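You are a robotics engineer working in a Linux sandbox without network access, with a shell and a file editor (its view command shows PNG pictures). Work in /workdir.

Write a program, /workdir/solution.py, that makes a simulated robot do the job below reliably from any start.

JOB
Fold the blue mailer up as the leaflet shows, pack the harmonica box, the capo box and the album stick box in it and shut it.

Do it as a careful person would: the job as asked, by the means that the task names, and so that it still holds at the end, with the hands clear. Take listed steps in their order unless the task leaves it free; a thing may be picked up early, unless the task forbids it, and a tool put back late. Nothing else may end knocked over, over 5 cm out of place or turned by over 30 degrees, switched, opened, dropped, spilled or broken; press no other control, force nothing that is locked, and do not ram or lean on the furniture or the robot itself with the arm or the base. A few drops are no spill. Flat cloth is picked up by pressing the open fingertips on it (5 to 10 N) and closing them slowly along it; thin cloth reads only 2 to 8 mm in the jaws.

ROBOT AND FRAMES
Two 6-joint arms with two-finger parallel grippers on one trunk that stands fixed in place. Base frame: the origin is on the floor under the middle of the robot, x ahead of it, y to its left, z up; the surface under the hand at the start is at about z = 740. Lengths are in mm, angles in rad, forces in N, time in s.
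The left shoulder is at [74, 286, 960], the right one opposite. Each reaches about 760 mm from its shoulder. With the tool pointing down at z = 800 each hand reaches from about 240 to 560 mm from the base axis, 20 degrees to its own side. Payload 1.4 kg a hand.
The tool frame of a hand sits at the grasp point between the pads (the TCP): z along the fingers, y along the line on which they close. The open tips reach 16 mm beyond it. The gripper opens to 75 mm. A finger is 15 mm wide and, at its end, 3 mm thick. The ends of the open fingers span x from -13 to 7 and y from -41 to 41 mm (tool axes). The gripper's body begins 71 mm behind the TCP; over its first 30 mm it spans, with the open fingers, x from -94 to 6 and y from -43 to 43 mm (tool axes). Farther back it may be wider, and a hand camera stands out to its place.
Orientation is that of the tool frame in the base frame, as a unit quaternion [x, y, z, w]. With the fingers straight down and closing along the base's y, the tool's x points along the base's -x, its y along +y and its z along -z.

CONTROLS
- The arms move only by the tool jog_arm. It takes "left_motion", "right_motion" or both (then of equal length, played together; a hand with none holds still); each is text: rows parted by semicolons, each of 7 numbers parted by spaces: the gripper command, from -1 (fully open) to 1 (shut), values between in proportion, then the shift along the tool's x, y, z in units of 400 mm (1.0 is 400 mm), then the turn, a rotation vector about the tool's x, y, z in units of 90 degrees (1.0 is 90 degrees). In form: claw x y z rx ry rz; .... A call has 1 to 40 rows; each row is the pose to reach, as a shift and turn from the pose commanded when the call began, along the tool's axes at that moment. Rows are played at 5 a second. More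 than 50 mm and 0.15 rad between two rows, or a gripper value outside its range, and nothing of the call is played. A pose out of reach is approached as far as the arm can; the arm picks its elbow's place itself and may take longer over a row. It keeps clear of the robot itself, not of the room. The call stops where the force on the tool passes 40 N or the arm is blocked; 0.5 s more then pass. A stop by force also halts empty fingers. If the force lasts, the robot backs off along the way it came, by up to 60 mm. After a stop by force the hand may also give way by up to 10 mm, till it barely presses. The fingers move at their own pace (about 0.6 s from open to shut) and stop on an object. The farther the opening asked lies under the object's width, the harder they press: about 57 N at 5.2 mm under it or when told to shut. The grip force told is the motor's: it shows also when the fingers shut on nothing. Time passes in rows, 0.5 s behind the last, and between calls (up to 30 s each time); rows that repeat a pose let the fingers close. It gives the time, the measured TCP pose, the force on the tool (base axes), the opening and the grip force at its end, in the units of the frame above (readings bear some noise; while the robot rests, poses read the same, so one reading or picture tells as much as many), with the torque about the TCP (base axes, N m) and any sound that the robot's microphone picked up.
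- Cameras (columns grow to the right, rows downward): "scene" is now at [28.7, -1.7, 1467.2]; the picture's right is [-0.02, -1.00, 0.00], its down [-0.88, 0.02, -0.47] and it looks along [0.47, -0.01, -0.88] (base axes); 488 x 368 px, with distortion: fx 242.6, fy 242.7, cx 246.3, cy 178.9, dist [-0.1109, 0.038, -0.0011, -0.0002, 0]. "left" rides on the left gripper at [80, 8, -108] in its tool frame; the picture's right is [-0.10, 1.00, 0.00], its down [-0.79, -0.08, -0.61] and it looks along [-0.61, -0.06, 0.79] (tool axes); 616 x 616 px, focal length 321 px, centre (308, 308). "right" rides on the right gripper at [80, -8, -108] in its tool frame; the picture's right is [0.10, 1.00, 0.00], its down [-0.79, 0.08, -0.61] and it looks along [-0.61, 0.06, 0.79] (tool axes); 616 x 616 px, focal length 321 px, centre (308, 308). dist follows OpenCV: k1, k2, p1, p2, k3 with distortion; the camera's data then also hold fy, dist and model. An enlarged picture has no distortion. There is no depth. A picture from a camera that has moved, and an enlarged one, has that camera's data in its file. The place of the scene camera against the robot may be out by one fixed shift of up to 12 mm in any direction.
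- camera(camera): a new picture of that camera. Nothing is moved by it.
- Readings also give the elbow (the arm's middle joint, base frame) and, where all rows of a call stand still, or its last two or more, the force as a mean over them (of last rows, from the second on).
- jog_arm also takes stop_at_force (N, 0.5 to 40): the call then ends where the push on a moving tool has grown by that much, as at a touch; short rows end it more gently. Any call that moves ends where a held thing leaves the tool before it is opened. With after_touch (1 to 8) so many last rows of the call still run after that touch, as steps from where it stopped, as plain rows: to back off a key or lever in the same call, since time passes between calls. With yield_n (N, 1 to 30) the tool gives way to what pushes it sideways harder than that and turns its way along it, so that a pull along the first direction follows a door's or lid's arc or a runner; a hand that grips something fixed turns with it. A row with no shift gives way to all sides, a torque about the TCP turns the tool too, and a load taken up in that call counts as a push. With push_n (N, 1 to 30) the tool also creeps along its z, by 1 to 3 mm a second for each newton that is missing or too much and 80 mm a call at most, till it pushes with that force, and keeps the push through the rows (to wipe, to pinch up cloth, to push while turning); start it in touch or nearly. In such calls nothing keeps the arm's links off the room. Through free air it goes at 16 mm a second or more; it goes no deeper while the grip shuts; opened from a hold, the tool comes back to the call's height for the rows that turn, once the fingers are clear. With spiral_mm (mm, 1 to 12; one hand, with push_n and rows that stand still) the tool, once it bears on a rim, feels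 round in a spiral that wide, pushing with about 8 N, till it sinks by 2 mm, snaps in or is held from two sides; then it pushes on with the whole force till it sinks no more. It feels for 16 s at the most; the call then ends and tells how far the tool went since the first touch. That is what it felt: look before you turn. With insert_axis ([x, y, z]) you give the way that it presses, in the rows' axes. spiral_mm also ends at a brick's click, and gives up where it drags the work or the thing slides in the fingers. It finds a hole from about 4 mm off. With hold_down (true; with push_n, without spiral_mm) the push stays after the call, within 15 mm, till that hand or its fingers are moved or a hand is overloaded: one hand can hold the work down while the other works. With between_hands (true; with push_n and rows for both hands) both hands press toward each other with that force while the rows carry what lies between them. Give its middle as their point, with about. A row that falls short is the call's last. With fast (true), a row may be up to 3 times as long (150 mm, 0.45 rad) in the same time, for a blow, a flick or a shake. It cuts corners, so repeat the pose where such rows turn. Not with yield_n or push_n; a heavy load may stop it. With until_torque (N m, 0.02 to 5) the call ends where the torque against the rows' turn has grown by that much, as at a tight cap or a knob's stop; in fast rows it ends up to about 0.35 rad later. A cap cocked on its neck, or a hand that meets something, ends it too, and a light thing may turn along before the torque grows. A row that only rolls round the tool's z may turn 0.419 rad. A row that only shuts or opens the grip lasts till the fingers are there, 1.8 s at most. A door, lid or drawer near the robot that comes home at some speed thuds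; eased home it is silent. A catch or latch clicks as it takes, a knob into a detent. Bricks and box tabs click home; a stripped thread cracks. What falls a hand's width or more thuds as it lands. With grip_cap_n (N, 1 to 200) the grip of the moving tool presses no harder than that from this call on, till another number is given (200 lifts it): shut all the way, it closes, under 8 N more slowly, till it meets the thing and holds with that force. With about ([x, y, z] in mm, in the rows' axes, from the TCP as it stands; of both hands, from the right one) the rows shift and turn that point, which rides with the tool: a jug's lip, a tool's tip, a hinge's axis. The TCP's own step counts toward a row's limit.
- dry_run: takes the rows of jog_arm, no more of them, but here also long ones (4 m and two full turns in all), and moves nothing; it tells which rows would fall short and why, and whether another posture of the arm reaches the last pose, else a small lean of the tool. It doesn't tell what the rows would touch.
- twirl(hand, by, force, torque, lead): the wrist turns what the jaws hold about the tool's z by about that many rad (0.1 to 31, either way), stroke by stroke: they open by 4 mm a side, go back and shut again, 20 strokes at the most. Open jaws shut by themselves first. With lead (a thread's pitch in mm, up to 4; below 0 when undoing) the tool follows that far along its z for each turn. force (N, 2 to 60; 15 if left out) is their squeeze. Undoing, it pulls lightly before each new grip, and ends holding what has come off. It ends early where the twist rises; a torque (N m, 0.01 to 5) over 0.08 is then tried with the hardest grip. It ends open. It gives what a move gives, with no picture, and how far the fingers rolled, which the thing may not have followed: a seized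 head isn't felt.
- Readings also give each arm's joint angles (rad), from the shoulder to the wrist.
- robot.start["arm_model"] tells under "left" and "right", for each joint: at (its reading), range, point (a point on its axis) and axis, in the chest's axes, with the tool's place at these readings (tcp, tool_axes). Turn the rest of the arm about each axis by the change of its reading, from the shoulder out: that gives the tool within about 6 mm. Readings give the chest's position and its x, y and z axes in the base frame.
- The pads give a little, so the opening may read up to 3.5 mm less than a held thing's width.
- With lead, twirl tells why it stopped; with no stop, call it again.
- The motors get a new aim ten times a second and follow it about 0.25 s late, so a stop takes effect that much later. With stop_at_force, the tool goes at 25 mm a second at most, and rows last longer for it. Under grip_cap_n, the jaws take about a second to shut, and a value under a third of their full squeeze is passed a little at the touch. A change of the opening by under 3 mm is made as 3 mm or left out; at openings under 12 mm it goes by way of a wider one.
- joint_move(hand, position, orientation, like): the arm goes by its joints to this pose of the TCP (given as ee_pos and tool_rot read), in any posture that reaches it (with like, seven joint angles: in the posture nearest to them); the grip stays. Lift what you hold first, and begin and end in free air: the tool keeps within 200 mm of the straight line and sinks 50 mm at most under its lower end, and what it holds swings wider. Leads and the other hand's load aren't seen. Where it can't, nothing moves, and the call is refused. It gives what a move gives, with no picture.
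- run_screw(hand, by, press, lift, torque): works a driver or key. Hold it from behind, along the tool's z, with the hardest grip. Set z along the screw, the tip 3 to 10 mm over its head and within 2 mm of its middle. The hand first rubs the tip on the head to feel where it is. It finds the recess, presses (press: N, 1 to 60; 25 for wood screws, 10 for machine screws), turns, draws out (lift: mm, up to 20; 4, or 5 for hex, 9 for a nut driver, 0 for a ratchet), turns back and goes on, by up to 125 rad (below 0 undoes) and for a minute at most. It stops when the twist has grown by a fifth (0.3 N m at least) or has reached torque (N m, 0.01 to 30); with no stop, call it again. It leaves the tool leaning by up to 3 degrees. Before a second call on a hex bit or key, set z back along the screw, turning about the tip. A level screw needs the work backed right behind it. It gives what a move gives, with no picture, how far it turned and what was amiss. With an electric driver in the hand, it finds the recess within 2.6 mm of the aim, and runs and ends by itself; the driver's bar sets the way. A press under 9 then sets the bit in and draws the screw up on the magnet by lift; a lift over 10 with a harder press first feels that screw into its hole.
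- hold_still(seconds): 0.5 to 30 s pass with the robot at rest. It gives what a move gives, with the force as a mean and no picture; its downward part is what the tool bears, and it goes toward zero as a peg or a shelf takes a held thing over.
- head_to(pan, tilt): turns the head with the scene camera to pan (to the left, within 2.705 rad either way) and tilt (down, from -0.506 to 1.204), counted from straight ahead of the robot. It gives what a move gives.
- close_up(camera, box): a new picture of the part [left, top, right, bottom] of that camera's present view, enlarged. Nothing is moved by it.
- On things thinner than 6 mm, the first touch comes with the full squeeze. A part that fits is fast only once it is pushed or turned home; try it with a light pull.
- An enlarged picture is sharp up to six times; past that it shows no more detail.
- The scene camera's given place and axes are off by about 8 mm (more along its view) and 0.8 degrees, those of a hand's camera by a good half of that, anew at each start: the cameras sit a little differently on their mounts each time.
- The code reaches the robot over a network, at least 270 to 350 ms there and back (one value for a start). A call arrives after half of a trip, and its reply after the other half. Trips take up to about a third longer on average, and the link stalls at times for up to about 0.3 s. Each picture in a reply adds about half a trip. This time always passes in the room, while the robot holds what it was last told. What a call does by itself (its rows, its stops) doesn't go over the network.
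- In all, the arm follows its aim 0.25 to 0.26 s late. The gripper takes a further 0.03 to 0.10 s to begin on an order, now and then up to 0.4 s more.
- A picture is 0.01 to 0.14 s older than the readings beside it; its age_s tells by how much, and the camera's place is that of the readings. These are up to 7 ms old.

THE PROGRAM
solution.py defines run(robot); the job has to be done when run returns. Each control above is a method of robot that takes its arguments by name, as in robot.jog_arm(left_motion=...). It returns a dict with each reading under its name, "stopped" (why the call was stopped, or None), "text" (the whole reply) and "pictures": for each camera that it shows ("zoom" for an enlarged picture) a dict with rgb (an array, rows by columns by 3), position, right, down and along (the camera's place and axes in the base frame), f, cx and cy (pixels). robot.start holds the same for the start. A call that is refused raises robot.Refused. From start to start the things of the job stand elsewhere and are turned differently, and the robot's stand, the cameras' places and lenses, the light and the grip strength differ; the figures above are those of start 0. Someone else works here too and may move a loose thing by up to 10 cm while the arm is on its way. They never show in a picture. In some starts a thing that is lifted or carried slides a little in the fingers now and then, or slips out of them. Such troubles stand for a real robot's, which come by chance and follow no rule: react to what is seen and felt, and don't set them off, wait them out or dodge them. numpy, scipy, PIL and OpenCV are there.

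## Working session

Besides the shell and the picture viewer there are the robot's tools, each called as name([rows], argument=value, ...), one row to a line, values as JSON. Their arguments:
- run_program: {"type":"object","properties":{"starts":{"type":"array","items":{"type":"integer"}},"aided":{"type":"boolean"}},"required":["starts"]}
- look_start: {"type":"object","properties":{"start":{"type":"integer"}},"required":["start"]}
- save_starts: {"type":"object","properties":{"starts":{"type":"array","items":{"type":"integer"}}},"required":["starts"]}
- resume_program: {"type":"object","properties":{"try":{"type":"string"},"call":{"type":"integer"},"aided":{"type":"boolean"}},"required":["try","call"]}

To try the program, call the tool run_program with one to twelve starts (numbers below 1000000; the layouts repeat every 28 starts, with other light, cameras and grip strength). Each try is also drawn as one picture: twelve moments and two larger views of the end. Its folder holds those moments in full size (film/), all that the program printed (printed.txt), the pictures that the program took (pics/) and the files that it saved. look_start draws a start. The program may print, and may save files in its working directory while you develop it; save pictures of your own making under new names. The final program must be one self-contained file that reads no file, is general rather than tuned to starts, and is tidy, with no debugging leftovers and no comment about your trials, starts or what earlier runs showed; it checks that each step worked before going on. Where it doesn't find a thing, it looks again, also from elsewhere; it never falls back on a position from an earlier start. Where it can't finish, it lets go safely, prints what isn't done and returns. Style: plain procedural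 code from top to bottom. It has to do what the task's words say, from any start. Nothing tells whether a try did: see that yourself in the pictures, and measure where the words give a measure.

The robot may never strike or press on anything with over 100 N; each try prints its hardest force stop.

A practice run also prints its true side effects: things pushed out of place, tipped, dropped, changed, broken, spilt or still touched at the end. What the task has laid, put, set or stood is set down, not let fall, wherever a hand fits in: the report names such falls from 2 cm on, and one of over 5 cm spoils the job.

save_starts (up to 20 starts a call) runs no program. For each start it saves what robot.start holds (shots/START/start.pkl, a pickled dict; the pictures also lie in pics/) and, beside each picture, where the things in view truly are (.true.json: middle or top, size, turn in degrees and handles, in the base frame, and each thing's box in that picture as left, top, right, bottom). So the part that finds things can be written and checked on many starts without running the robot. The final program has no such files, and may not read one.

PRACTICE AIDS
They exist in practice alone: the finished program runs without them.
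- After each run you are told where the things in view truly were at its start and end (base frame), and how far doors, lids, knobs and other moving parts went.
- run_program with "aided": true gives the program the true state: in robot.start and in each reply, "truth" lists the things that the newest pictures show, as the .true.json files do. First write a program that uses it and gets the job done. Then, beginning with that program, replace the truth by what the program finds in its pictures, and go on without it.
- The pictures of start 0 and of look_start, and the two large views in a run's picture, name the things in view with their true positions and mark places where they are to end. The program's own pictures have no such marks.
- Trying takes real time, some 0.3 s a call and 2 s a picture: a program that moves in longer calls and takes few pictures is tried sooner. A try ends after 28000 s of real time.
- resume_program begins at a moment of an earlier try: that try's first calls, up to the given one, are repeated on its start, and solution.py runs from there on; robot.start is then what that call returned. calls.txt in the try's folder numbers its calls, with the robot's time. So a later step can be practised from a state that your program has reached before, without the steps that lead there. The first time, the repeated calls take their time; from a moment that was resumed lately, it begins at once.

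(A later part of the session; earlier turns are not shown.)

run_program(starts=[1,2,3,4,5,6,7,8], aided=true)

```text
start 1: the program ran to its end; ended at 1870 s after 820 calls; force stops 0; side effects: none; picture: runs/065_start1/film.png
truly, at the start (base frame, mm): blue mailer middle [390.0, 196.0, 741.0], turned -122.0 degrees; harmonica box middle [478.0, -192.0, 756.0], turned -101.0 degrees; blue mailer inside top [394.0, 193.0, 743.0], turned -122.0 degrees; capo box middle [408.0, -178.0, 756.0], turned -101.0 degrees; album stick box middle [337.0, -164.0, 756.0], turned -101.0 degrees; blue mailer right outer wall middle [315.0, 77.0, 741.0], turned to -0.0 degrees (shut 90.0, open 0.0); blue mailer right front ear middle [243.0, 139.0, 741.0], turned to -0.0 degrees (shut 90.0, open 0.0); blue mailer right wall top middle [294.0, 44.0, 741.0], turned to 0.0 degrees (shut 90.0, open 0.0); blue mailer front wall middle [310.0, 247.0, 741.0], turned to 0.0 degrees (shut 90.0, open 0.0); blue mailer right inner wall middle [273.0, 10.0, 741.0], turned to 0.0 degrees (shut 90.0, open 0.0); blue mailer right back ear middle [402.0, 38.0, 741.0], turned to 0.0 degrees (shut 90.0, open 0.0); blue mailer back wall middle [471.0, 144.0, 741.0], turned to -0.0 degrees (shut 90.0, open 0.0); order board middle [408.0, -178.0, 744.0], turned -101.0 degrees; blue mailer right lid wing middle [486.0, -6.0, 741.0], turned to 0.0 degrees (shut 90.0, open 0.0); blue mailer left front ear middle [378.0, 353.0, 741.0], turned to -0.0 degrees (shut 90.0, open 0.0); blue mailer left outer wall middle [465.0, 314.0, 741.0], turned to -0.0 degrees (shut 90.0, open 0.0)
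truly, at the end (base frame, mm): blue mailer middle [419.0, 280.0, 741.0], turned -83.0 degrees; harmonica box middle [450.0, 275.0, 751.0], turned -84.0 degrees; capo box middle [398.0, 315.0, 751.0], turned -83.0 degrees; album stick box middle [410.0, 229.0, 751.0], turned -83.0 degrees; blue mailer left wall top middle [406.0, 380.0, 815.0], turned to 88.3 degrees (shut 90.0, open 0.0); blue mailer left front ear middle [374.0, 376.0, 777.0], turned to 89.5 degrees (shut 90.0, open 0.0); blue mailer left outer wall middle [406.0, 383.0, 778.0], turned to 89.6 degrees (shut 90.0, open 0.0); blue mailer left lid wing middle [409.0, 371.0, 785.0], turned to 92.7 degrees (shut 90.0, open 0.0); blue mailer left inner wall middle [407.0, 376.0, 779.0], turned to 91.1 degrees (shut 90.0, open 0.0); blue mailer left back ear middle [438.0, 384.0, 776.0], turned to 89.5 degrees (shut 90.0, open 0.0); blue mailer lid middle [419.0, 280.0, 812.0], turned to 91.3 degrees (shut 90.0, open 0.0); blue mailer front wall middle [360.0, 273.0, 778.0], turned to 89.3 degrees (shut 90.0, open 0.0); blue mailer tuck flap middle [363.0, 273.0, 777.0], turned to 88.4 degrees (shut 90.0, open 0.0); blue mailer back wall middle [477.0, 288.0, 778.0], turned to 91.0 degrees (shut 90.0, open 0.0); blue mailer right wall top middle [432.0, 181.0, 815.0], turned to 87.7 degrees (shut 90.0, open 0.0); blue mailer right lid wing middle [432.0, 191.0, 785.0], turned to 93.7 degrees (shut 90.0, open 0.0)
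truly, parts that move: blue mailer right outer wall turns from 90 (shut) to 0 (open) degrees: -0 at the start, -0.5 to 90.3 on the way, 89.6 at the end; blue mailer right front ear turns from 90 (shut) to 0 (open) degrees: -0 at the start, -6.8 to 149.1 on the way, 89.5 at the end; blue mailer right wall top turns from 90 (shut) to 0 (open) degrees: 0 at the start, -2.8 to 89.4 on the way, 87.7 at the end; blue mailer front wall turns from 90 (shut) to 0 (open) degrees: 0 at the start, 0 to 138.4 on the way, 89.3 at the end; blue mailer right inner wall turns from 90 (shut) to 0 (open) degrees: 0 at the start, 0 to 137.2 on the way, 91.7 at the end; blue mailer right back ear turns from 90 (shut) to 0 (open) degrees: 0 at the start, -23.9 to 143.3 on the way, 89.5 at the end; blue mailer back wall turns from 90 (shut) to 0 (open) degrees: -0 at the start, -0.1 to 146.4 on the way, 91 at the end; blue mailer right lid wing turns from 90 (shut) to 0 (open) degrees: 0 at the start, 0 to 157.7 on the way, 93.7 at the end
done

start 2: the program ran to its end; ended at 1771 s after 825 calls; force stops 0; side effects: none; picture: runs/065_start2/film.png
truly, at the start (base frame, mm): blue mailer middle [400.0, 104.0, 741.0], turned -115.0 degrees; harmonica box middle [371.0, -268.0, 756.0], turned 99.0 degrees; blue mailer inside top [403.0, 103.0, 743.0], turned -115.0 degrees; capo box middle [442.0, -257.0, 756.0], turned 99.0 degrees; album stick box middle [513.0, -246.0, 756.0], turned 99.0 degrees; blue mailer right front ear middle [261.0, 30.0, 741.0], turned to -0.0 degrees (shut 90.0, open 0.0); blue mailer front wall middle [313.0, 145.0, 741.0], turned to 0.0 degrees (shut 90.0, open 0.0); blue mailer right outer wall middle [341.0, -23.0, 741.0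], turned to -0.0 degrees (shut 90.0, open 0.0); blue mailer right wall top middle [324.0, -59.0, 741.0], turned to 0.0 degrees (shut 90.0, open 0.0); blue mailer right inner wall middle [307.0, -94.0, 741.0], turned to 0.0 degrees (shut 90.0, open 0.0); blue mailer right back ear middle [432.0, -50.0, 741.0], turned to 0.0 degrees (shut 90.0, open 0.0); blue mailer back wall middle [486.0, 64.0, 741.0], turned to -0.0 degrees (shut 90.0, open 0.0); blue mailer left front ear middle [368.0, 259.0, 741.0], turned to -0.0 degrees (shut 90.0, open 0.0); order board middle [442.0, -257.0, 744.0], turned 99.0 degrees; blue mailer left outer wall middle [459.0, 231.0, 741.0], turned to -0.0 degrees (shut 90.0, open 0.0); blue mailer right lid wing middle [521.0, -84.0, 741.0], turned to 0.0 degrees (shut 90.0, open 0.0)
truly, at the end (base frame, mm): blue mailer middle [419.0, 195.0, 741.0], turned -84.0 degrees; harmonica box middle [455.0, 194.0, 751.0], turned -84.0 degrees; capo box middle [401.0, 227.0, 751.0], turned -84.0 degrees; album stick box middle [411.0, 142.0, 751.0], turned -83.0 degrees; blue mailer left wall top middle [408.0, 294.0, 815.0], turned to 89.7 degrees (shut 90.0, open 0.0); blue mailer left front ear middle [376.0, 291.0, 777.0], turned to 89.5 degrees (shut 90.0, open 0.0); blue mailer left outer wall middle [408.0, 297.0, 778.0], turned to 89.6 degrees (shut 90.0, open 0.0); blue mailer left inner wall middle [409.0, 290.0, 779.0], turned to 89.8 degrees (shut 90.0, open 0.0); blue mailer left lid wing middle [411.0, 284.0, 785.0], turned to 93.8 degrees (shut 90.0, open 0.0); purple mini plug middle [542.0, 607.0, 754.0], turned 90.0 degrees; blue mailer lid middle [419.0, 195.0, 812.0], turned to 91.3 degrees (shut 90.0, open 0.0); blue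 mailer front wall middle [360.0, 188.0, 778.0], turned to 89.3 degrees (shut 90.0, open 0.0); blue mailer tuck flap middle [363.0, 189.0, 777.0], turned to 88.4 degrees (shut 90.0, open 0.0); red mini plug middle [542.0, 639.0, 754.0], turned 90.0 degrees; order board middle [442.0, -257.0, 744.0], turned 99.0 degrees; green mini plug middle [542.0, 671.0, 754.0], turned 90.0 degrees
truly, parts that move: blue mailer right front ear turns from 90 (shut) to 0 (open) degrees: -0 at the start, -5 to 150.6 on the way, 89.5 at the end; blue mailer front wall turns from 90 (shut) to 0 (open) degrees: 0 at the start, 0 to 137.3 on the way, 89.3 at the end; blue mailer right outer wall turns from 90 (shut) to 0 (open) degrees: -0 at the start, -0 to 90.3 on the way, 89.6 at the end; blue mailer right wall top turns from 90 (shut) to 0 (open) degrees: 0 at the start, -1.6 to 87.6 on the way, 86.6 at the end; blue mailer right inner wall turns from 90 (shut) to 0 (open) degrees: 0 at the start, 0 to 137.6 on the way, 92.8 at the end; blue mailer right back ear turns from 90 (shut) to 0 (open) degrees: 0 at the start, -22.7 to 141.4 on the way, 89.5 at the end; blue mailer back wall turns from 90 (shut) to 0 (open) degrees: -0 at the start, -0 to 146 on the way, 91 at the end; blue mailer left front ear turns from 90 (shut) to 0 (open) degrees: -0 at the start, -5 to 148.9 on the way, 89.5 at the end
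done

start 3: the program ran to its end; ended at 646 s after 266 calls; force stops 0; side effects: none; picture: runs/065_start3/film.png
truly, at the start (base frame, mm): blue mailer middle [303.0, 217.0, 741.0], turned -84.0 degrees; harmonica box middle [395.0, -142.0, 756.0], turned -33.0 degrees; blue mailer inside top [307.0, 218.0, 743.0], turned -84.0 degrees; capo box middle [356.0, -202.0, 756.0], turned -33.0 degrees; album stick box middle [317.0, -262.0, 756.0], turned -33.0 degrees; order board middle [356.0, -202.0, 744.0], turned -33.0 degrees; blue mailer right inner wall middle [328.0, 0.0, 741.0], turned to 0.0 degrees (shut 90.0, open 0.0); blue mailer right wall top middle [324.0, 39.0, 741.0], turned to 0.0 degrees (shut 90.0, open 0.0); blue mailer front wall middle [209.0, 207.0, 741.0], turned to 0.0 degrees (shut 90.0, open 0.0); blue mailer right outer wall middle [319.0, 78.0, 741.0], turned to -0.0 degrees (shut 90.0, open 0.0); blue mailer right front ear middle [224.0, 81.0, 741.0], turned to -0.0 degrees (shut 90.0, open 0.0); blue mailer back wall middle [398.0, 228.0, 741.0], turned to -0.0 degrees (shut 90.0, open 0.0); blue mailer right back ear middle [411.0, 102.0, 741.0], turned to 0.0 degrees (shut 90.0, open 0.0); blue mailer left outer wall middle [287.0, 357.0, 741.0], turned to -0.0 degrees (shut 90.0, open 0.0); blue mailer left front ear middle [195.0, 332.0, 741.0], turned to -0.0 degrees (shut 90.0, open 0.0); blue mailer left back ear middle [383.0, 354.0, 741.0], turned to 0.0 degrees (shut 90.0, open 0.0)
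truly, at the end (base frame, mm): blue mailer middle [351.0, 268.0, 742.0], turned -81.0 degrees; harmonica box middle [395.0, -142.0, 756.0], turned -33.0 degrees; blue mailer inside top [355.0, 269.0, 743.0], turned -81.0 degrees; capo box middle [356.0, -202.0, 756.0], turned -33.0 degrees; album stick box middle [317.0, -262.0, 756.0], turned -33.0 degrees; blue mailer left inner wall middle [319.0, 483.0, 751.0], turned to 16.5 degrees (shut 90.0, open 0.0); blue mailer left wall top middle [324.0, 446.0, 742.0], turned to -1.3 degrees (shut 90.0, open 0.0); blue mailer left outer wall middle [330.0, 406.0, 742.0], turned to 0.1 degrees (shut 90.0, open 0.0); blue mailer left front ear middle [240.0, 379.0, 750.0], turned to -0.0 degrees (shut 90.0, open 0.0); blue mailer left back ear middle [425.0, 407.0, 742.0], turned to -0.0 degrees (shut 90.0, open 0.0); blue mailer front wall middle [258.0, 254.0, 751.0], turned to 14.6 degrees (shut 90.0, open 0.0); blue mailer left lid wing middle [521.0, 410.0, 756.0], turned to 30.5 degrees (shut 90.0, open 0.0); blue mailer back wall middle [446.0, 282.0, 742.0], turned to -0.0 degrees (shut 90.0, open 0.0); purple mini plug middle [442.0, 707.0, 754.0], turned 90.0 degrees; blue mailer lid middle [538.0, 296.0, 742.0], turned to 0.2 degrees (shut 90.0, open 0.0); order board middle [356.0, -202.0, 744.0], turned -33.0 degrees
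truly, parts that move: blue mailer right inner wall turns from 90 (shut) to 0 (open) degrees: 0 at the start, 0 to 57.4 on the way, 21.3 at the end; blue mailer right wall top turns from 90 (shut) to 0 (open) degrees: 0 at the start, -4.3 to 1.1 on the way, 0.3 at the end; blue mailer front wall turns from 90 (shut) to 0 (open) degrees: 0 at the start, 0 to 44.3 on the way, 14.6 at the end; blue mailer right outer wall turns from 90 (shut) to 0 (open) degrees: -0 at the start, -0.2 to 1.4 on the way, 0.1 at the end; blue mailer right front ear turns from 90 (shut) to 0 (open) degrees: -0 at the start, -0 to 0.2 on the way, 0.2 at the end; blue mailer back wall turns from 90 (shut) to 0 (open) degrees: -0 at the start, -0.2 to 13.6 on the way, -0 at the end; blue mailer right back ear turns from 90 (shut) to 0 (open) degrees: 0 at the start, 0 to 1.2 on the way, 0.8 at the end; blue mailer left outer wall turns from 90 (shut) to 0 (open) degrees: -0 at the start, -0.1 to 0.3 on the way, 0.1 at the end
FAILED in walls t=646
Traceback (most recent call last):
  File "solution.py", line 2202, in run
    experiment()
    ~~~~~~~~~~^^
  File "solution.py", line 2293, in experiment
    try: f()
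         ~^^
  File "solution.py", line 2000, in fold_walls
    overbent("back", 92, 42, lift_back_wall, 98)
    ~~~~~~~~^^^^^^^^^^^^^^^^^^^^^^^^^^^^^^^^^^^^
  File "solution.py", line 1983, in overbent
    raise Trouble(f"the {name} fold does not stay")
<run_path>.Trouble: the back fold does not stay

start 4: the program ran to its end; ended at 750 s after 307 calls; force stops 0; side effects: none; picture: runs/065_start4/film.png
truly, at the start (base frame, mm): blue mailer middle [305.0, 52.0, 741.0], turned -114.0 degrees; harmonica box middle [281.0, -259.0, 756.0], turned 47.0 degrees; blue mailer inside top [309.0, 50.0, 743.0], turned -114.0 degrees; capo box middle [334.0, -309.0, 756.0], turned 47.0 degrees; album stick box middle [387.0, -358.0, 756.0], turned 47.0 degrees; blue mailer right outer wall middle [248.0, -76.0, 741.0], turned to -0.0 degrees (shut 90.0, open 0.0); blue mailer front wall middle [218.0, 91.0, 741.0], turned to 0.0 degrees (shut 90.0, open 0.0); blue mailer right front ear middle [167.0, -25.0, 741.0], turned to -0.0 degrees (shut 90.0, open 0.0); blue mailer back wall middle [392.0, 13.0, 741.0], turned to -0.0 degrees (shut 90.0, open 0.0); blue mailer right wall top middle [232.0, -112.0, 741.0], turned to 0.0 degrees (shut 90.0, open 0.0); blue mailer right back ear middle [339.0, -102.0, 741.0], turned to 0.0 degrees (shut 90.0, open 0.0); blue mailer right inner wall middle [215.0, -148.0, 741.0], turned to 0.0 degrees (shut 90.0, open 0.0); order board middle [334.0, -309.0, 744.0], turned 47.0 degrees; blue mailer left outer wall middle [362.0, 180.0, 741.0], turned to -0.0 degrees (shut 90.0, open 0.0); blue mailer left front ear middle [271.0, 206.0, 741.0], turned to -0.0 degrees (shut 90.0, open 0.0); blue mailer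 lid middle [478.0, -25.0, 741.0], turned to -0.0 degrees (shut 90.0, open 0.0)
truly, at the end (base frame, mm): blue mailer middle [347.0, 155.0, 741.0], turned -86.0 degrees; harmonica box middle [281.0, -259.0, 756.0], turned 47.0 degrees; blue mailer inside top [351.0, 155.0, 743.0], turned -86.0 degrees; capo box middle [334.0, -309.0, 756.0], turned 47.0 degrees; album stick box middle [387.0, -358.0, 756.0], turned 47.0 degrees; blue mailer left inner wall middle [331.0, 372.0, 751.0], turned to 16.1 degrees (shut 90.0, open 0.0); blue mailer left wall top middle [334.0, 335.0, 742.0], turned to -1.1 degrees (shut 90.0, open 0.0); purple mini plug middle [442.0, 607.0, 754.0], turned 90.0 degrees; order board middle [334.0, -309.0, 744.0], turned 47.0 degrees; blue mailer left outer wall middle [337.0, 295.0, 742.0], turned to 0.1 degrees (shut 90.0, open 0.0); blue mailer left front ear middle [245.0, 274.0, 750.0], turned to 0.1 degrees (shut 90.0, open 0.0); red mini plug middle [442.0, 639.0, 754.0], turned 90.0 degrees; green mini plug middle [442.0, 671.0, 754.0], turned 90.0 degrees; blue mailer left back ear middle [432.0, 288.0, 742.0], turned to 0.1 degrees (shut 90.0, open 0.0); blue mailer left lid wing middle [528.0, 280.0, 761.0], turned to 45.7 degrees (shut 90.0, open 0.0); purple mini lead middle [595.0, 607.0, 751.0]
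truly, parts that move: blue mailer right outer wall turns from 90 (shut) to 0 (open) degrees: -0 at the start, -0 to 0.1 on the way, 0.1 at the end; blue mailer front wall turns from 90 (shut) to 0 (open) degrees: 0 at the start, -0.1 to 43.7 on the way, 14 at the end; blue mailer right front ear turns from 90 (shut) to 0 (open) degrees: -0 at the start, -0 to 0.1 on the way, 0.1 at the end; blue mailer back wall turns from 90 (shut) to 0 (open) degrees: -0 at the start, -0.2 to 2.3 on the way, 0.2 at the end; blue mailer right wall top turns from 90 (shut) to 0 (open) degrees: 0 at the start, -1.6 to 0.3 on the way, -1.3 at the end; blue mailer right back ear turns from 90 (shut) to 0 (open) degrees: 0 at the start, 0 to 0.1 on the way, 0 at the end; blue mailer right inner wall turns from 90 (shut) to 0 (open) degrees: 0 at the start, 0 to 48.6 on the way, 16.1 at the end; blue mailer left outer wall turns from 90 (shut) to 0 (open) degrees: -0 at the start, -0 to 0.1 on the way, 0.1 at the end
FAILED in walls t=749
Traceback (most recent call last):
  File "solution.py", line 2202, in run
    experiment()
    ~~~~~~~~~~^^
  File "solution.py", line 2293, in experiment
    try: f()
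         ~^^
  File "solution.py", line 2000, in fold_walls
    overbent("back", 92, 42, lift_back_wall, 98)
    ~~~~~~~~^^^^^^^^^^^^^^^^^^^^^^^^^^^^^^^^^^^^
  File "solution.py", line 1983, in overbent
    raise Trouble(f"the {name} fold does not stay")
<run_path>.Trouble: the back fold does not stay

start 5: the program ran to its end; ended at 132 s after 51 calls; force stops 0; side effects: none; picture: runs/065_start5/film.png
truly, at the start (base frame, mm): blue mailer middle [313.0, 104.0, 741.0], turned -122.0 degrees; harmonica box middle [246.0, -402.0, 756.0], turned 124.0 degrees; blue mailer inside top [316.0, 102.0, 743.0], turned -122.0 degrees; capo box middle [306.0, -362.0, 756.0], turned 124.0 degrees; album stick box middle [366.0, -322.0, 756.0], turned 124.0 degrees; blue mailer right outer wall middle [239.0, -15.0, 741.0], turned to -0.0 degrees (shut 90.0, open 0.0); order board middle [306.0, -362.0, 744.0], turned 124.0 degrees; blue mailer right wall top middle [218.0, -49.0, 741.0], turned to 0.0 degrees (shut 90.0, open 0.0); blue mailer right back ear middle [326.0, -53.0, 741.0], turned to 0.0 degrees (shut 90.0, open 0.0); blue mailer right front ear middle [166.0, 46.0, 741.0], turned to -0.0 degrees (shut 90.0, open 0.0); blue mailer right inner wall middle [197.0, -83.0, 741.0], turned to 0.0 degrees (shut 90.0, open 0.0); blue mailer back wall middle [394.0, 53.0, 741.0], turned to -0.0 degrees (shut 90.0, open 0.0); blue mailer front wall middle [232.0, 154.0, 741.0], turned to 0.0 degrees (shut 90.0, open 0.0); blue mailer right lid wing middle [411.0, -97.0, 741.0], turned to 0.0 degrees (shut 90.0, open 0.0); blue mailer lid middle [474.0, 4.0, 741.0], turned to -0.0 degrees (shut 90.0, open 0.0); blue mailer left back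 ear middle [459.0, 162.0, 741.0], turned to 0.0 degrees (shut 90.0, open 0.0)
truly, at the end (base frame, mm): blue mailer middle [313.0, 104.0, 741.0], turned -122.0 degrees; harmonica box middle [246.0, -402.0, 756.0], turned 124.0 degrees; blue mailer inside top [316.0, 102.0, 743.0], turned -122.0 degrees; capo box middle [306.0, -362.0, 756.0], turned 124.0 degrees; album stick box middle [366.0, -322.0, 756.0], turned 124.0 degrees; order board middle [306.0, -362.0, 744.0], turned 124.0 degrees; purple mini plug middle [442.0, 557.0, 754.0], turned 90.0 degrees; red mini plug middle [442.0, 589.0, 754.0], turned 90.0 degrees; blue mailer left front ear middle [299.0, 261.0, 741.0], turned to -0.0 degrees (shut 90.0, open 0.0); blue mailer left inner wall middle [428.0, 290.0, 741.0], turned to 0.0 degrees (shut 90.0, open 0.0); blue mailer left wall top middle [408.0, 257.0, 741.0], turned to 0.0 degrees (shut 90.0, open 0.0); blue mailer left outer wall middle [387.0, 223.0, 741.0], turned to -0.0 degrees (shut 90.0, open 0.0); purple mini lead middle [595.0, 557.0, 751.0]; red mini lead middle [595.0, 589.0, 751.0]; left lead board middle [595.0, 605.0, 744.0], turned -90.0 degrees; red kids t-shirt middle [652.0, -468.0, 784.0], its own corners (two of the hem, then the upper outer ends) [[646.0, -408.0, 750.0], [660.0, -469.0, 746.0], [549.0, -511.0, 745.0], [734.0, -421.0, 745.0]], the middle of its top edge [622.0, -513.0, 749.0], 16% lying open
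truly, parts that move: blue mailer right outer wall turns from 90 (shut) to 0 (open) degrees: -0 at the start, -0 to -0 on the way, -0 at the end; blue mailer right wall top turns from 90 (shut) to 0 (open) degrees: 0 at the start, 0 to 0 on the way, 0 at the end; blue mailer right back ear turns from 90 (shut) to 0 (open) degrees: 0 at the start, 0 to 0 on the way, 0 at the end; blue mailer right front ear turns from 90 (shut) to 0 (open) degrees: -0 at the start, -0 to -0 on the way, -0 at the end; blue mailer right inner wall turns from 90 (shut) to 0 (open) degrees: 0 at the start, 0 to 0 on the way, 0 at the end; blue mailer back wall turns from 90 (shut) to 0 (open) degrees: -0 at the start, -0 to -0 on the way, -0 at the end; blue mailer front wall turns from 90 (shut) to 0 (open) degrees: 0 at the start, 0 to 0 on the way, 0 at the end; blue mailer right lid wing turns from 90 (shut) to 0 (open) degrees: 0 at the start, 0 to 0 on the way, 0 at the end
FAILED in bent t=129
Traceback (most recent call last):
  File "solution.py", line 2202, in run
    experiment()
    ~~~~~~~~~~^^
  File "solution.py", line 2293, in experiment
    try: f()
         ~^^
  File "solution.py", line 1956, in give_first_bends
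    look(*(name for name in FLIPS if fold(name)))
    ~~~~^^^^^^^^^^^^^^^^^^^^^^^^^^^^^^^^^^^^^^^^^
  File "solution.py", line 935, in look
    raise Trouble("the mailer is not seen as it should be")
<run_path>.Trouble: the mailer is not seen as it should be

start 6: the program ran to its end; ended at 514 s after 209 calls; force stops 0; side effects: none; picture: runs/065_start6/film.png
truly, at the start (base frame, mm): blue mailer middle [363.0, 214.0, 741.0], turned -98.0 degrees; harmonica box middle [430.0, -303.0, 756.0], turned -135.0 degrees; blue mailer inside top [367.0, 213.0, 743.0], turned -98.0 degrees; capo box middle [379.0, -252.0, 756.0], turned -135.0 degrees; album stick box middle [328.0, -201.0, 756.0], turned -135.0 degrees; order board middle [379.0, -252.0, 744.0], turned -135.0 degrees; blue mailer right outer wall middle [344.0, 75.0, 741.0], turned to -0.0 degrees (shut 90.0, open 0.0); blue mailer right front ear middle [253.0, 101.0, 741.0], turned to -0.0 degrees (shut 90.0, open 0.0); blue mailer right wall top middle [339.0, 36.0, 741.0], turned to 0.0 degrees (shut 90.0, open 0.0); blue mailer front wall middle [268.0, 226.0, 741.0], turned to 0.0 degrees (shut 90.0, open 0.0); blue mailer right inner wall middle [334.0, -3.0, 741.0], turned to 0.0 degrees (shut 90.0, open 0.0); blue mailer right back ear middle [439.0, 76.0, 741.0], turned to 0.0 degrees (shut 90.0, open 0.0); blue mailer back wall middle [457.0, 201.0, 741.0], turned to -0.0 degrees (shut 90.0, open 0.0); blue mailer right lid wing middle [534.0, 70.0, 741.0], turned to 0.0 degrees (shut 90.0, open 0.0); blue mailer left front ear middle [286.0, 352.0, 741.0], turned to -0.0 degrees (shut 90.0, open 0.0); blue mailer left outer wall middle [381.0, 353.0, 741.0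], turned to -0.0 degrees (shut 90.0, open 0.0)
truly, at the end (base frame, mm): blue mailer middle [383.0, 193.0, 748.0], turned -96.0 degrees; harmonica box middle [430.0, -303.0, 756.0], turned -135.0 degrees; blue mailer inside top [387.0, 192.0, 749.0], turned -96.0 degrees; capo box middle [379.0, -252.0, 756.0], turned -135.0 degrees; album stick box middle [328.0, -201.0, 756.0], turned -135.0 degrees; blue mailer left front ear middle [305.0, 328.0, 767.0], turned to 0.0 degrees (shut 90.0, open 0.0); blue mailer left inner wall middle [406.0, 409.0, 757.0], turned to 15.8 degrees (shut 90.0, open 0.0); blue mailer left wall top middle [401.0, 372.0, 748.0], turned to -1.3 degrees (shut 90.0, open 0.0); blue mailer left outer wall middle [397.0, 332.0, 748.0], turned to 0.1 degrees (shut 90.0, open 0.0); blue mailer front wall middle [290.0, 202.0, 767.0], turned to 14.6 degrees (shut 90.0, open 0.0); purple mini plug middle [492.0, 657.0, 754.0], turned 90.0 degrees; blue mailer left back ear middle [489.0, 309.0, 742.0], turned to 0.1 degrees (shut 90.0, open 0.0); order board middle [379.0, -252.0, 744.0], turned -135.0 degrees; red mini plug middle [492.0, 689.0, 754.0], turned 90.0 degrees; green mini plug middle [492.0, 721.0, 754.0], turned 90.0 degrees; blue mailer left lid wing middle [583.0, 287.0, 757.0], turned to 34.2 degrees (shut 90.0, open 0.0)
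truly, parts that move: blue mailer right outer wall turns from 90 (shut) to 0 (open) degrees: -0 at the start, -0 to 2 on the way, 0.2 at the end; blue mailer right front ear turns from 90 (shut) to 0 (open) degrees: -0 at the start, -0 to 1.1 on the way, 1 at the end; blue mailer right wall top turns from 90 (shut) to 0 (open) degrees: 0 at the start, -1.9 to 1.3 on the way, -1.4 at the end; blue mailer front wall turns from 90 (shut) to 0 (open) degrees: 0 at the start, 0 to 43.9 on the way, 14.6 at the end; blue mailer right inner wall turns from 90 (shut) to 0 (open) degrees: 0 at the start, 0 to 48 on the way, 16.1 at the end; blue mailer right back ear turns from 90 (shut) to 0 (open) degrees: 0 at the start, 0 to 0 on the way, 0 at the end; blue mailer back wall turns from 90 (shut) to 0 (open) degrees: -0 at the start, -0.1 to 25.1 on the way, 6.3 at the end; blue mailer right lid wing turns from 90 (shut) to 0 (open) degrees: 0 at the start, 0 to 0 on the way, 0 at the end
FAILED in walls t=513
8, in overbent
    step(top)
    ~~~~^^^^^
  File "solution.py", line 2262, in g
    r=f(*a,**k); m=STATE.pop('miss',0)
  File "solution.py", line 1320, in lift_back_wall
    go_to(left=beside_lid(12, 40))
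    ~~~~~^^^^^^^^^^^^^^^^^^^^^^^^^
  File "solution.py", line 1025, in go_to
    travel_clear({hand: angles_for(hand, waypoint) for hand, waypoint in waypoints.items()}, 0)
                        ~~~~~~~~~~^^^^^^^^^^^^^^^^
  File "solution.py", line 969, in angles_for
    raise Trouble(f"a place is out of the {hand} hand's reach")
<run_path>.Trouble: a place is out of the left hand's reach

start 7: the program ran to its end; ended at 783 s after 338 calls; force stops 1, the hardest at 55 N; side effects: none; picture: runs/065_start7/film.png
truly, at the start (base frame, mm): blue mailer middle [446.0, 190.0, 741.0], turned -74.0 degrees; harmonica box middle [520.0, -323.0, 756.0], turned -154.0 degrees; blue mailer inside top [449.0, 191.0, 743.0], turned -74.0 degrees; capo box middle [489.0, -258.0, 756.0], turned -154.0 degrees; album stick box middle [458.0, -193.0, 756.0], turned -154.0 degrees; blue mailer right front ear middle [389.0, 43.0, 741.0], turned to -0.0 degrees (shut 90.0, open 0.0); blue mailer front wall middle [354.0, 164.0, 741.0], turned to 0.0 degrees (shut 90.0, open 0.0); blue mailer right outer wall middle [483.0, 55.0, 741.0], turned to -0.0 degrees (shut 90.0, open 0.0); blue mailer right wall top middle [494.0, 17.0, 741.0], turned to 0.0 degrees (shut 90.0, open 0.0); order board middle [489.0, -258.0, 744.0], turned -154.0 degrees; blue mailer right inner wall middle [504.0, -21.0, 741.0], turned to 0.0 degrees (shut 90.0, open 0.0); blue mailer left front ear middle [321.0, 287.0, 741.0], turned to -0.0 degrees (shut 90.0, open 0.0); blue mailer right back ear middle [570.0, 93.0, 741.0], turned to 0.0 degrees (shut 90.0, open 0.0); blue mailer back wall middle [538.0, 216.0, 741.0], turned to -0.0 degrees (shut 90.0, open 0.0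); blue mailer left outer wall middle [408.0, 325.0, 741.0], turned to -0.0 degrees (shut 90.0, open 0.0); blue mailer left wall top middle [397.0, 363.0, 741.0], turned to 0.0 degrees (shut 90.0, open 0.0)
truly, at the end (base frame, mm): blue mailer middle [482.0, 163.0, 741.0], turned -48.0 degrees; harmonica box middle [520.0, -323.0, 756.0], turned -154.0 degrees; blue mailer inside top [485.0, 165.0, 743.0], turned -48.0 degrees; capo box middle [489.0, -258.0, 756.0], turned -154.0 degrees; album stick box middle [458.0, -193.0, 756.0], turned -154.0 degrees; blue mailer left lid wing middle [465.0, 304.0, 870.0], turned to 26.3 degrees (shut 90.0, open 0.0); blue mailer left inner wall middle [336.0, 322.0, 755.0], turned to 21.1 degrees (shut 90.0, open 0.0); blue mailer left wall top middle [361.0, 295.0, 742.0], turned to 0.7 degrees (shut 90.0, open 0.0); blue mailer left back ear middle [451.0, 305.0, 774.0], turned to -9.0 degrees (shut 90.0, open 0.0); blue mailer left outer wall middle [388.0, 266.0, 742.0], turned to 0.0 degrees (shut 90.0, open 0.0); blue mailer left front ear middle [351.0, 213.0, 776.0], turned to -0.6 degrees (shut 90.0, open 0.0); blue mailer tuck flap middle [569.0, 242.0, 954.0], turned to 0.1 degrees (shut 90.0, open 0.0); order board middle [489.0, -258.0, 744.0], turned -154.0 degrees; blue mailer lid middle [552.0, 226.0, 867.0], turned to 0.3 degrees (shut 90.0, open 0.0); purple mini plug middle [592.0, 657.0, 754.0], turned 90.0 degrees; red mini plug middle [592.0, 689.0, 754.0], turned 90.0 degrees
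truly, parts that move: blue mailer right front ear turns from 90 (shut) to 0 (open) degrees: -0 at the start, -13.1 to 2.2 on the way, -0.6 at the end; blue mailer front wall turns from 90 (shut) to 0 (open) degrees: 0 at the start, 0 to 141.4 on the way, 83.9 at the end; blue mailer right outer wall turns from 90 (shut) to 0 (open) degrees: -0 at the start, -0 to 3.7 on the way, 0.2 at the end; blue mailer right wall top turns from 90 (shut) to 0 (open) degrees: 0 at the start, -2.1 to 0.7 on the way, 0.4 at the end; blue mailer right inner wall turns from 90 (shut) to 0 (open) degrees: 0 at the start, 0 to 48.7 on the way, 17.1 at the end; blue mailer left front ear turns from 90 (shut) to 0 (open) degrees: -0 at the start, -13.1 to -0 on the way, -0.6 at the end; blue mailer right back ear turns from 90 (shut) to 0 (open) degrees: 0 at the start, -22.2 to 0.3 on the way, -9 at the end; blue mailer back wall turns from 90 (shut) to 0 (open) degrees: -0 at the start, -0.1 to 145.8 on the way, 74.4 at the end
FAILED in lears t=781
^^
  File "solution.py", line 2262, in g
    r=f(*a,**k); m=STATE.pop('miss',0)
  File "solution.py", line 1447, in take_hold
    go_to(**{hand: on_front_wall(hand, angle, 135, 40)})
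    ~~~~~^^^^^^^^^^^^^^^^^^^^^^^^^^^^^^^^^^^^^^^^^^^^^^^
  File "solution.py", line 1025, in go_to
    travel_clear({hand: angles_for(hand, waypoint) for hand, waypoint in waypoints.items()}, 0)
                        ~~~~~~~~~~^^^^^^^^^^^^^^^^
  File "solution.py", line 969, in angles_for
    raise Trouble(f"a place is out of the {hand} hand's reach")
<run_path>.Trouble: a place is out of the right hand's reach

start 8: the program ran to its end; ended at 1738 s after 808 calls; force stops 0; side effects: none; picture: runs/065_start8/film.png
truly, at the start (base frame, mm): blue mailer middle [409.0, 126.0, 741.0], turned -106.0 degrees; harmonica box middle [342.0, -329.0, 756.0], turned 116.0 degrees; blue mailer inside top [413.0, 125.0, 743.0], turned -106.0 degrees; capo box middle [407.0, -298.0, 756.0], turned 116.0 degrees; album stick box middle [472.0, -267.0, 756.0], turned 116.0 degrees; blue mailer front wall middle [317.0, 153.0, 741.0], turned to 0.0 degrees (shut 90.0, open 0.0); blue mailer right front ear middle [283.0, 31.0, 741.0], turned to -0.0 degrees (shut 90.0, open 0.0); blue mailer right outer wall middle [370.0, -8.0, 741.0], turned to -0.0 degrees (shut 90.0, open 0.0); blue mailer right wall top middle [359.0, -47.0, 741.0], turned to 0.0 degrees (shut 90.0, open 0.0); blue mailer right inner wall middle [348.0, -84.0, 741.0], turned to 0.0 degrees (shut 90.0, open 0.0); blue mailer back wall middle [501.0, 99.0, 741.0], turned to -0.0 degrees (shut 90.0, open 0.0); blue mailer right back ear middle [464.0, -22.0, 741.0], turned to 0.0 degrees (shut 90.0, open 0.0); order board middle [407.0, -298.0, 744.0], turned 116.0 degrees; blue mailer left front ear middle [354.0, 274.0, 741.0], turned to -0.0 degrees (shut 90.0, open 0.0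); blue mailer left outer wall middle [448.0, 260.0, 741.0], turned to -0.0 degrees (shut 90.0, open 0.0); blue mailer left back ear middle [535.0, 221.0, 741.0], turned to 0.0 degrees (shut 90.0, open 0.0)
truly, at the end (base frame, mm): blue mailer middle [404.0, 221.0, 741.0], turned -84.0 degrees; harmonica box middle [442.0, 220.0, 751.0], turned -83.0 degrees; capo box middle [389.0, 254.0, 751.0], turned -84.0 degrees; album stick box middle [398.0, 168.0, 751.0], turned -83.0 degrees; blue mailer left wall top middle [393.0, 321.0, 815.0], turned to 88.8 degrees (shut 90.0, open 0.0); blue mailer left front ear middle [361.0, 317.0, 777.0], turned to 89.5 degrees (shut 90.0, open 0.0); blue mailer left outer wall middle [393.0, 324.0, 778.0], turned to 89.6 degrees (shut 90.0, open 0.0); blue mailer left lid wing middle [396.0, 312.0, 785.0], turned to 92.4 degrees (shut 90.0, open 0.0); blue mailer left inner wall middle [394.0, 317.0, 779.0], turned to 90.6 degrees (shut 90.0, open 0.0); blue mailer lid middle [404.0, 221.0, 812.0], turned to 91.3 degrees (shut 90.0, open 0.0); order board middle [407.0, -298.0, 744.0], turned 116.0 degrees; blue mailer front wall middle [345.0, 215.0, 778.0], turned to 89.3 degrees (shut 90.0, open 0.0); blue mailer tuck flap middle [348.0, 215.0, 777.0], turned to 88.4 degrees (shut 90.0, open 0.0); purple mini plug middle [542.0, 607.0, 754.0], turned 90.0 degrees; red mini plug middle [542.0, 639.0, 754.0], turned 90.0 degrees; blue mailer back wall middle [462.0, 228.0, 778.0], turned to 91.0 degrees (shut 90.0, open 0.0)
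truly, parts that move: blue mailer front wall turns from 90 (shut) to 0 (open) degrees: 0 at the start, 0 to 138.6 on the way, 89.3 at the end; blue mailer right front ear turns from 90 (shut) to 0 (open) degrees: -0 at the start, -7.3 to 151.5 on the way, 89.5 at the end; blue mailer right outer wall turns from 90 (shut) to 0 (open) degrees: -0 at the start, -0 to 90.4 on the way, 89.6 at the end; blue mailer right wall top turns from 90 (shut) to 0 (open) degrees: 0 at the start, -1.9 to 90.6 on the way, 88.9 at the end; blue mailer right inner wall turns from 90 (shut) to 0 (open) degrees: 0 at the start, 0 to 135.6 on the way, 90.5 at the end; blue mailer back wall turns from 90 (shut) to 0 (open) degrees: -0 at the start, -0 to 146 on the way, 91 at the end; blue mailer right back ear turns from 90 (shut) to 0 (open) degrees: 0 at the start, -22.7 to 142.4 on the way, 89.5 at the end; blue mailer left front ear turns from 90 (shut) to 0 (open) degrees: -0 at the start, -7.3 to 150.6 on the way, 89.5 at the end
done
```

```bash
cd /workdir && cp -r src old/src065 && for s in 3 4 6; do echo "#### $s"; grep -v STOP runs/065_start$s/out.txt | grep -v '^  *File\|^    \|^Trace' | cut -c1-150 | tail -n 14; done
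```

```text
#### 3
[210] look q=0.1 (326,289,20) err [-0.8 -0.8 -0.9] front=14-2 lid=0+1 li=16+0 lw=29+2 ri=21-4 back=-0-0
[210] == lift_back_wall 98 t=527
[217]   >> stopped in row 7 (right hand): the arm was blocked (hand on something outside); the commanded pose is now the measured one
[234] look q=0.2 (333,281,16) err [2.2 1.9 0.4] front=15-4 back=-0-3 lid=0+4 li=16+0 lw=30-2 ri=21-3
[236]   end lift_back_wall    fw=15 liw=16 llw=30 | off [ 1 -3  0] tilt 0
[237] look q=0.1 (330,277,15) err [-0.8 -1.6 -0.7] front=15-2 lid=0+1 li=16+1 lw=30+2 ri=21-3 back=-0-0
[237] == lift_back_wall 98 t=586
[246]   >> stopped in row 7 (right hand): the arm was blocked (hand on something outside); the commanded pose is now the measured one
[263] look q=0.0 (335,272,10) err [ 0.3 -0.2 -0.6] front=15-1 back=-0-2 lid=0+3 li=16-1 lw=30+1 ri=21-3
[265]   end lift_back_wall   MISS 7 fw=15 liw=16 llw=30
[266] look q=0.1 (334,271,9) err [-0.8 -1.4 -0.8] front=15-0 lid=0+2 li=16+2 lw=30+2 ri=21-3 back=-0-1
[266] Traceback (most recent call last):
<run_path>.Trouble: the back fold does not stay

#### 4
[251] look q=0.3 (346,161,7) err [-2.1  1.6  0.6] front=14-3 back=1+0 lid=-1-0 li=16+1 lw=38-3 ri=16-7
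[253]   end lift_back_wall    liw=16 llw=38 | off [ 2  2 -1] tilt 0
[254] look q=0.0 (346,160,7) err [-2.2  1.1  0.7] front=14-2 lid=-1+0 li=16+3 lw=38-3 ri=16-6 back=1+0
[254] == lift_back_wall 98 t=638
[278] look q=0.4 (347,160,5) err [-1.8  1.1  0.3] front=14-2 back=0+1 lid=-0-1 li=16+1 lw=40-5 ri=16-7
[280]   end lift_back_wall    liw=16 llw=40
[281] look q=0.1 (348,160,5) err [-1.7  0.5  0.5] front=14-2 lid=-0-0 li=16+3 lw=40-5 ri=16-6 back=0+1
[281] == lift_back_wall 98 t=694
[304] look q=0.4 (348,161,5) err [-1.6  1.2  0.3] front=14-3 back=0+1 lid=-0-1 li=16+2 lw=46-11 ri=16-7
[306]   end lift_back_wall    liw=16 llw=46
[307] look q=0.1 (348,160,5) err [-1.3  0.7  0.4] front=14-2 lid=-0+0 li=16+2 lw=46-11 ri=16-5 back=0+0
[307] Traceback (most recent call last):
<run_path>.Trouble: the back fold does not stay

#### 6
[179]   end lift_back_wall    fw=14 liw=16 llw=34 | off [2 1 0] tilt 7
[180] look q=0.1 (377,198,4) err [ 1.7  1.2 -0.5] front=14+10 lid=8-4 li=16+6 lw=34+1 ri=16-2 back=7-11
[180] == lift_back_wall 98 t=452
[191]   >> stopped in row 5 (left hand): the arm was blocked (hand on something outside); the commanded pose is now the measured one
[192]   >> stopped in row 5 (right hand): the arm was blocked (hand on something outside); the commanded pose is now the measured one
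[194]   >> stopped in row 5 (left hand): the arm was blocked (hand on something outside); the commanded pose is now the measured one
[204] look q=7.1 (382,195,-1) err [-8.4  7.   4.4] front=15+15 back=6-5 lid=-1+10 li=16-10 lw=34-23 ri=16-5
[206] look q=0.0 (391,188,-5) err [-1.2  0.4 -0.3] front=15+8 back=6-7 lid=-1+2 li=16+6 lw=34+1 ri=16-1
[208]   end lift_back_wall   MISS 22 fw=15 liw=16 llw=34 | off [0 1 0] tilt 6
[209] look q=0.1 (392,188,-5) err [ 0.2  0.5 -0.2] front=15+9 lid=-1+4 li=16+7 lw=34+1 ri=16-3 back=6-9
[209] == lift_back_wall 98 t=513
[209] Traceback (most recent call last):
<run_path>.Trouble: a place is out of the left hand's reach
```

```bash
cd /workdir && cat tl.py; for s in 1 2 3 4 6 7 8; do echo "## $s"; grep -A6 -m1 "== lift_back" runs/065_start$s/out.txt | grep -v STOP| cut -c1-130 | head -4;  grep -B1 -m1 "== lift_back" runs/065_start$s/out.txt | head -1 | cut -c1-130; done
```

```text
# timeline: tl.py run a b [hands] [markrun mark]
from chk import *
run,a,b=sys.argv[1],int(sys.argv[2]),int(sys.argv[3]); hands=[h for h in HANDS if h[0] in (sys.argv[4] if len(sys.argv)>4 else 'lr')]
start(0); L,V=loadrun(run)
if len(sys.argv)>5: loadmark(sys.argv[5],sys.argv[6])
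else: loadmark(run,os.path.basename(sorted(glob.glob(rundir(run)+'/mark_*'),key=os.path.getmtime)[0])[5:-4]) if (os:=__import__('os')) else 0
t0,m0=STATE['true0']; folds={}; last={}; mm=None
for n,name,A,tr,m,*more in L:
    T={t['name']:t for t in tr or []}
    for k,t in T.items():
        if 'now' in t and k[12:] in NAMES: folds[NAMES[k[12:]]]=t['now']
    if 'blue mailer' in T:
        q=T['blue mailer']; x=np.array([*q['centre'][:2],q['yaw']]); d=turn(UP,m0[2]-t0[2])[:2,:2]@(x[:2]-t0[:2]); mm=np.r_[m0[:2]+d,m0[2]+x[2]-t0[2]]; tilt=q['tilt']
    if a<=n<=b and name not in ('camera','close_up'):
        STATE['mailer']=m; s=f'{n} off {np.r_[loc([*mm[:2],0])[:2],mm[2]-m[2]].round().astype(int)}{" t%d"%tilt if tilt else ""} '; STATE['mailer']=mm
        for h in hands:
            q,sent,goal,op=A[h]; p,R=true_chain(h,q)[:2]; pg,Rg=true_chain(h,goal)[:2]
            if np.abs(q-PARKED).max()<0.1: continue
            tips=[loc(p+R@(TIP+[0,f*op/2,0])) for f in ((1,-1) if op>4 else (0,))]
            s+=f'| {h[0]} '+' '.join('(%.0f %.0f %.1f)'%tuple(t) for t in tips)+' op%.0f lack'%op+'(%.0f %.0f %.0f) '%tuple((pg+Rg@TIP-p-R@TIP)@turn(UP,mm[2]))
            if more: s+='F(%.0f %.0f %.0f) '%tuple(more[0][h]@turn(UP,mm[2]))
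        s+=' '.join(f"{''.join(w[0] for w in k.split()) if ' ' in k else k}={v:.0f}" for k,v in folds.items() if abs(v-last.get(k,0))>1.5)
        last.update({k:v for k,v in folds.items() if abs(v-last.get(k,0))>1.5}); print(s)
    elif n<a: last=dict(folds)
## 1
[149] == lift_back_wall 92 t=381
[171] look q=1.5 (422,150,11) err [-1.7  0.6 -0.1] front=15-2 back=24+3 lid=6-7 li=17-1 lw=24+3 ri=16-4
[184]   end lift_back_wall    fw=15 liw=17 llw=27 | off [ 3  4 -2] tilt 0
[185] look q=0.6 (427,150,9) err [ 0.6  1.1 -0.1] front=15-6 back=46-2 lid=1+1 li=17-3 lw=27-2 ri=16-8
[149] MARK bent
## 2
[144] == lift_back_wall 92 t=351
[170] look q=0.6 (385,126,1) err [-1.5  0.3  0.1] front=14-0 back=22+1 lid=7-5 li=16-0 lw=22+6 ri=16-4
[183]   end lift_back_wall    liw=16 llw=27 | off [ 2  5 -3] tilt 0
[184] look q=0.3 (391,124,-2) err [ 0.5 -0.2  0.3] front=14-3 back=49-3 lid=1+3 li=16-0 lw=27-11 ri=16-6
[144] MARK bent
## 3
[181] == lift_back_wall 92 t=464
[190]   >> stopped in row 7 (right hand): the arm was blocked (hand on something outside); the commanded pose is now the measured 
[207] look q=0.1 (325,289,20) err [-1.1 -0.9 -1. ] front=14-3 back=-0-1 lid=0+2 li=16-1 lw=29+1 ri=21-3
[209]   end lift_back_wall    fw=14 liw=16 llw=29
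[181] MARK bent
## 4
[227] == lift_back_wall 92 t=582
[251] look q=0.3 (346,161,7) err [-2.1  1.6  0.6] front=14-3 back=1+0 lid=-1-0 li=16+1 lw=38-3 ri=16-7
[253]   end lift_back_wall    liw=16 llw=38 | off [ 2  2 -1] tilt 0
[254] look q=0.0 (346,160,7) err [-2.2  1.1  0.7] front=14-2 lid=-1+0 li=16+3 lw=38-3 ri=16-6 back=1+0
[227] MARK bent
## 6
[153] == lift_back_wall 92 t=393
[160]   >> stopped in row 7 (right hand): the arm was blocked (hand on something outside); the commanded pose is now the measured 
[177] look q=0.0 (374,199,4) err [-0.8  1.8 -0.4] front=14+3 back=7-4 lid=8-7 li=16+2 lw=34-4 ri=16-5
[179]   end lift_back_wall    fw=14 liw=16 llw=34 | off [2 1 0] tilt 7
[153] MARK bent
## 7
[155] == lift_back_wall 92 t=380
[177] look q=0.6 (456,157,17) err [-0.  -0.2  0.7] front=18-2 back=24-1 lid=6-3 li=17+0 lw=23+4 ri=16-3
[190]   end lift_back_wall    liw=17 llw=26 | off [ 3  6 -4] tilt 0
[191] look q=0.3 (463,156,14) err [ 0.7 -0.3  0.8] front=18-4 back=46-1 lid=1+0 li=17-2 lw=26-1 ri=16-7
[155] MARK bent
## 8
[139] == lift_back_wall 92 t=347
[167] look q=0.5 (405,111,1) err [-1.7  0.2  0.1] front=14-2 back=23+0 lid=6-4 li=16-1 lw=26+5 ri=16-5
[180]   end lift_back_wall    fw=14 liw=16 llw=28 | off [ 2  4 -2] tilt 0
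[181] look q=0.3 (409,110,-1) err [0.3 0.4 0.7] front=14-5 back=45-3 lid=1+3 li=16-3 lw=28-16 ri=16-9
[139] MARK bent
```

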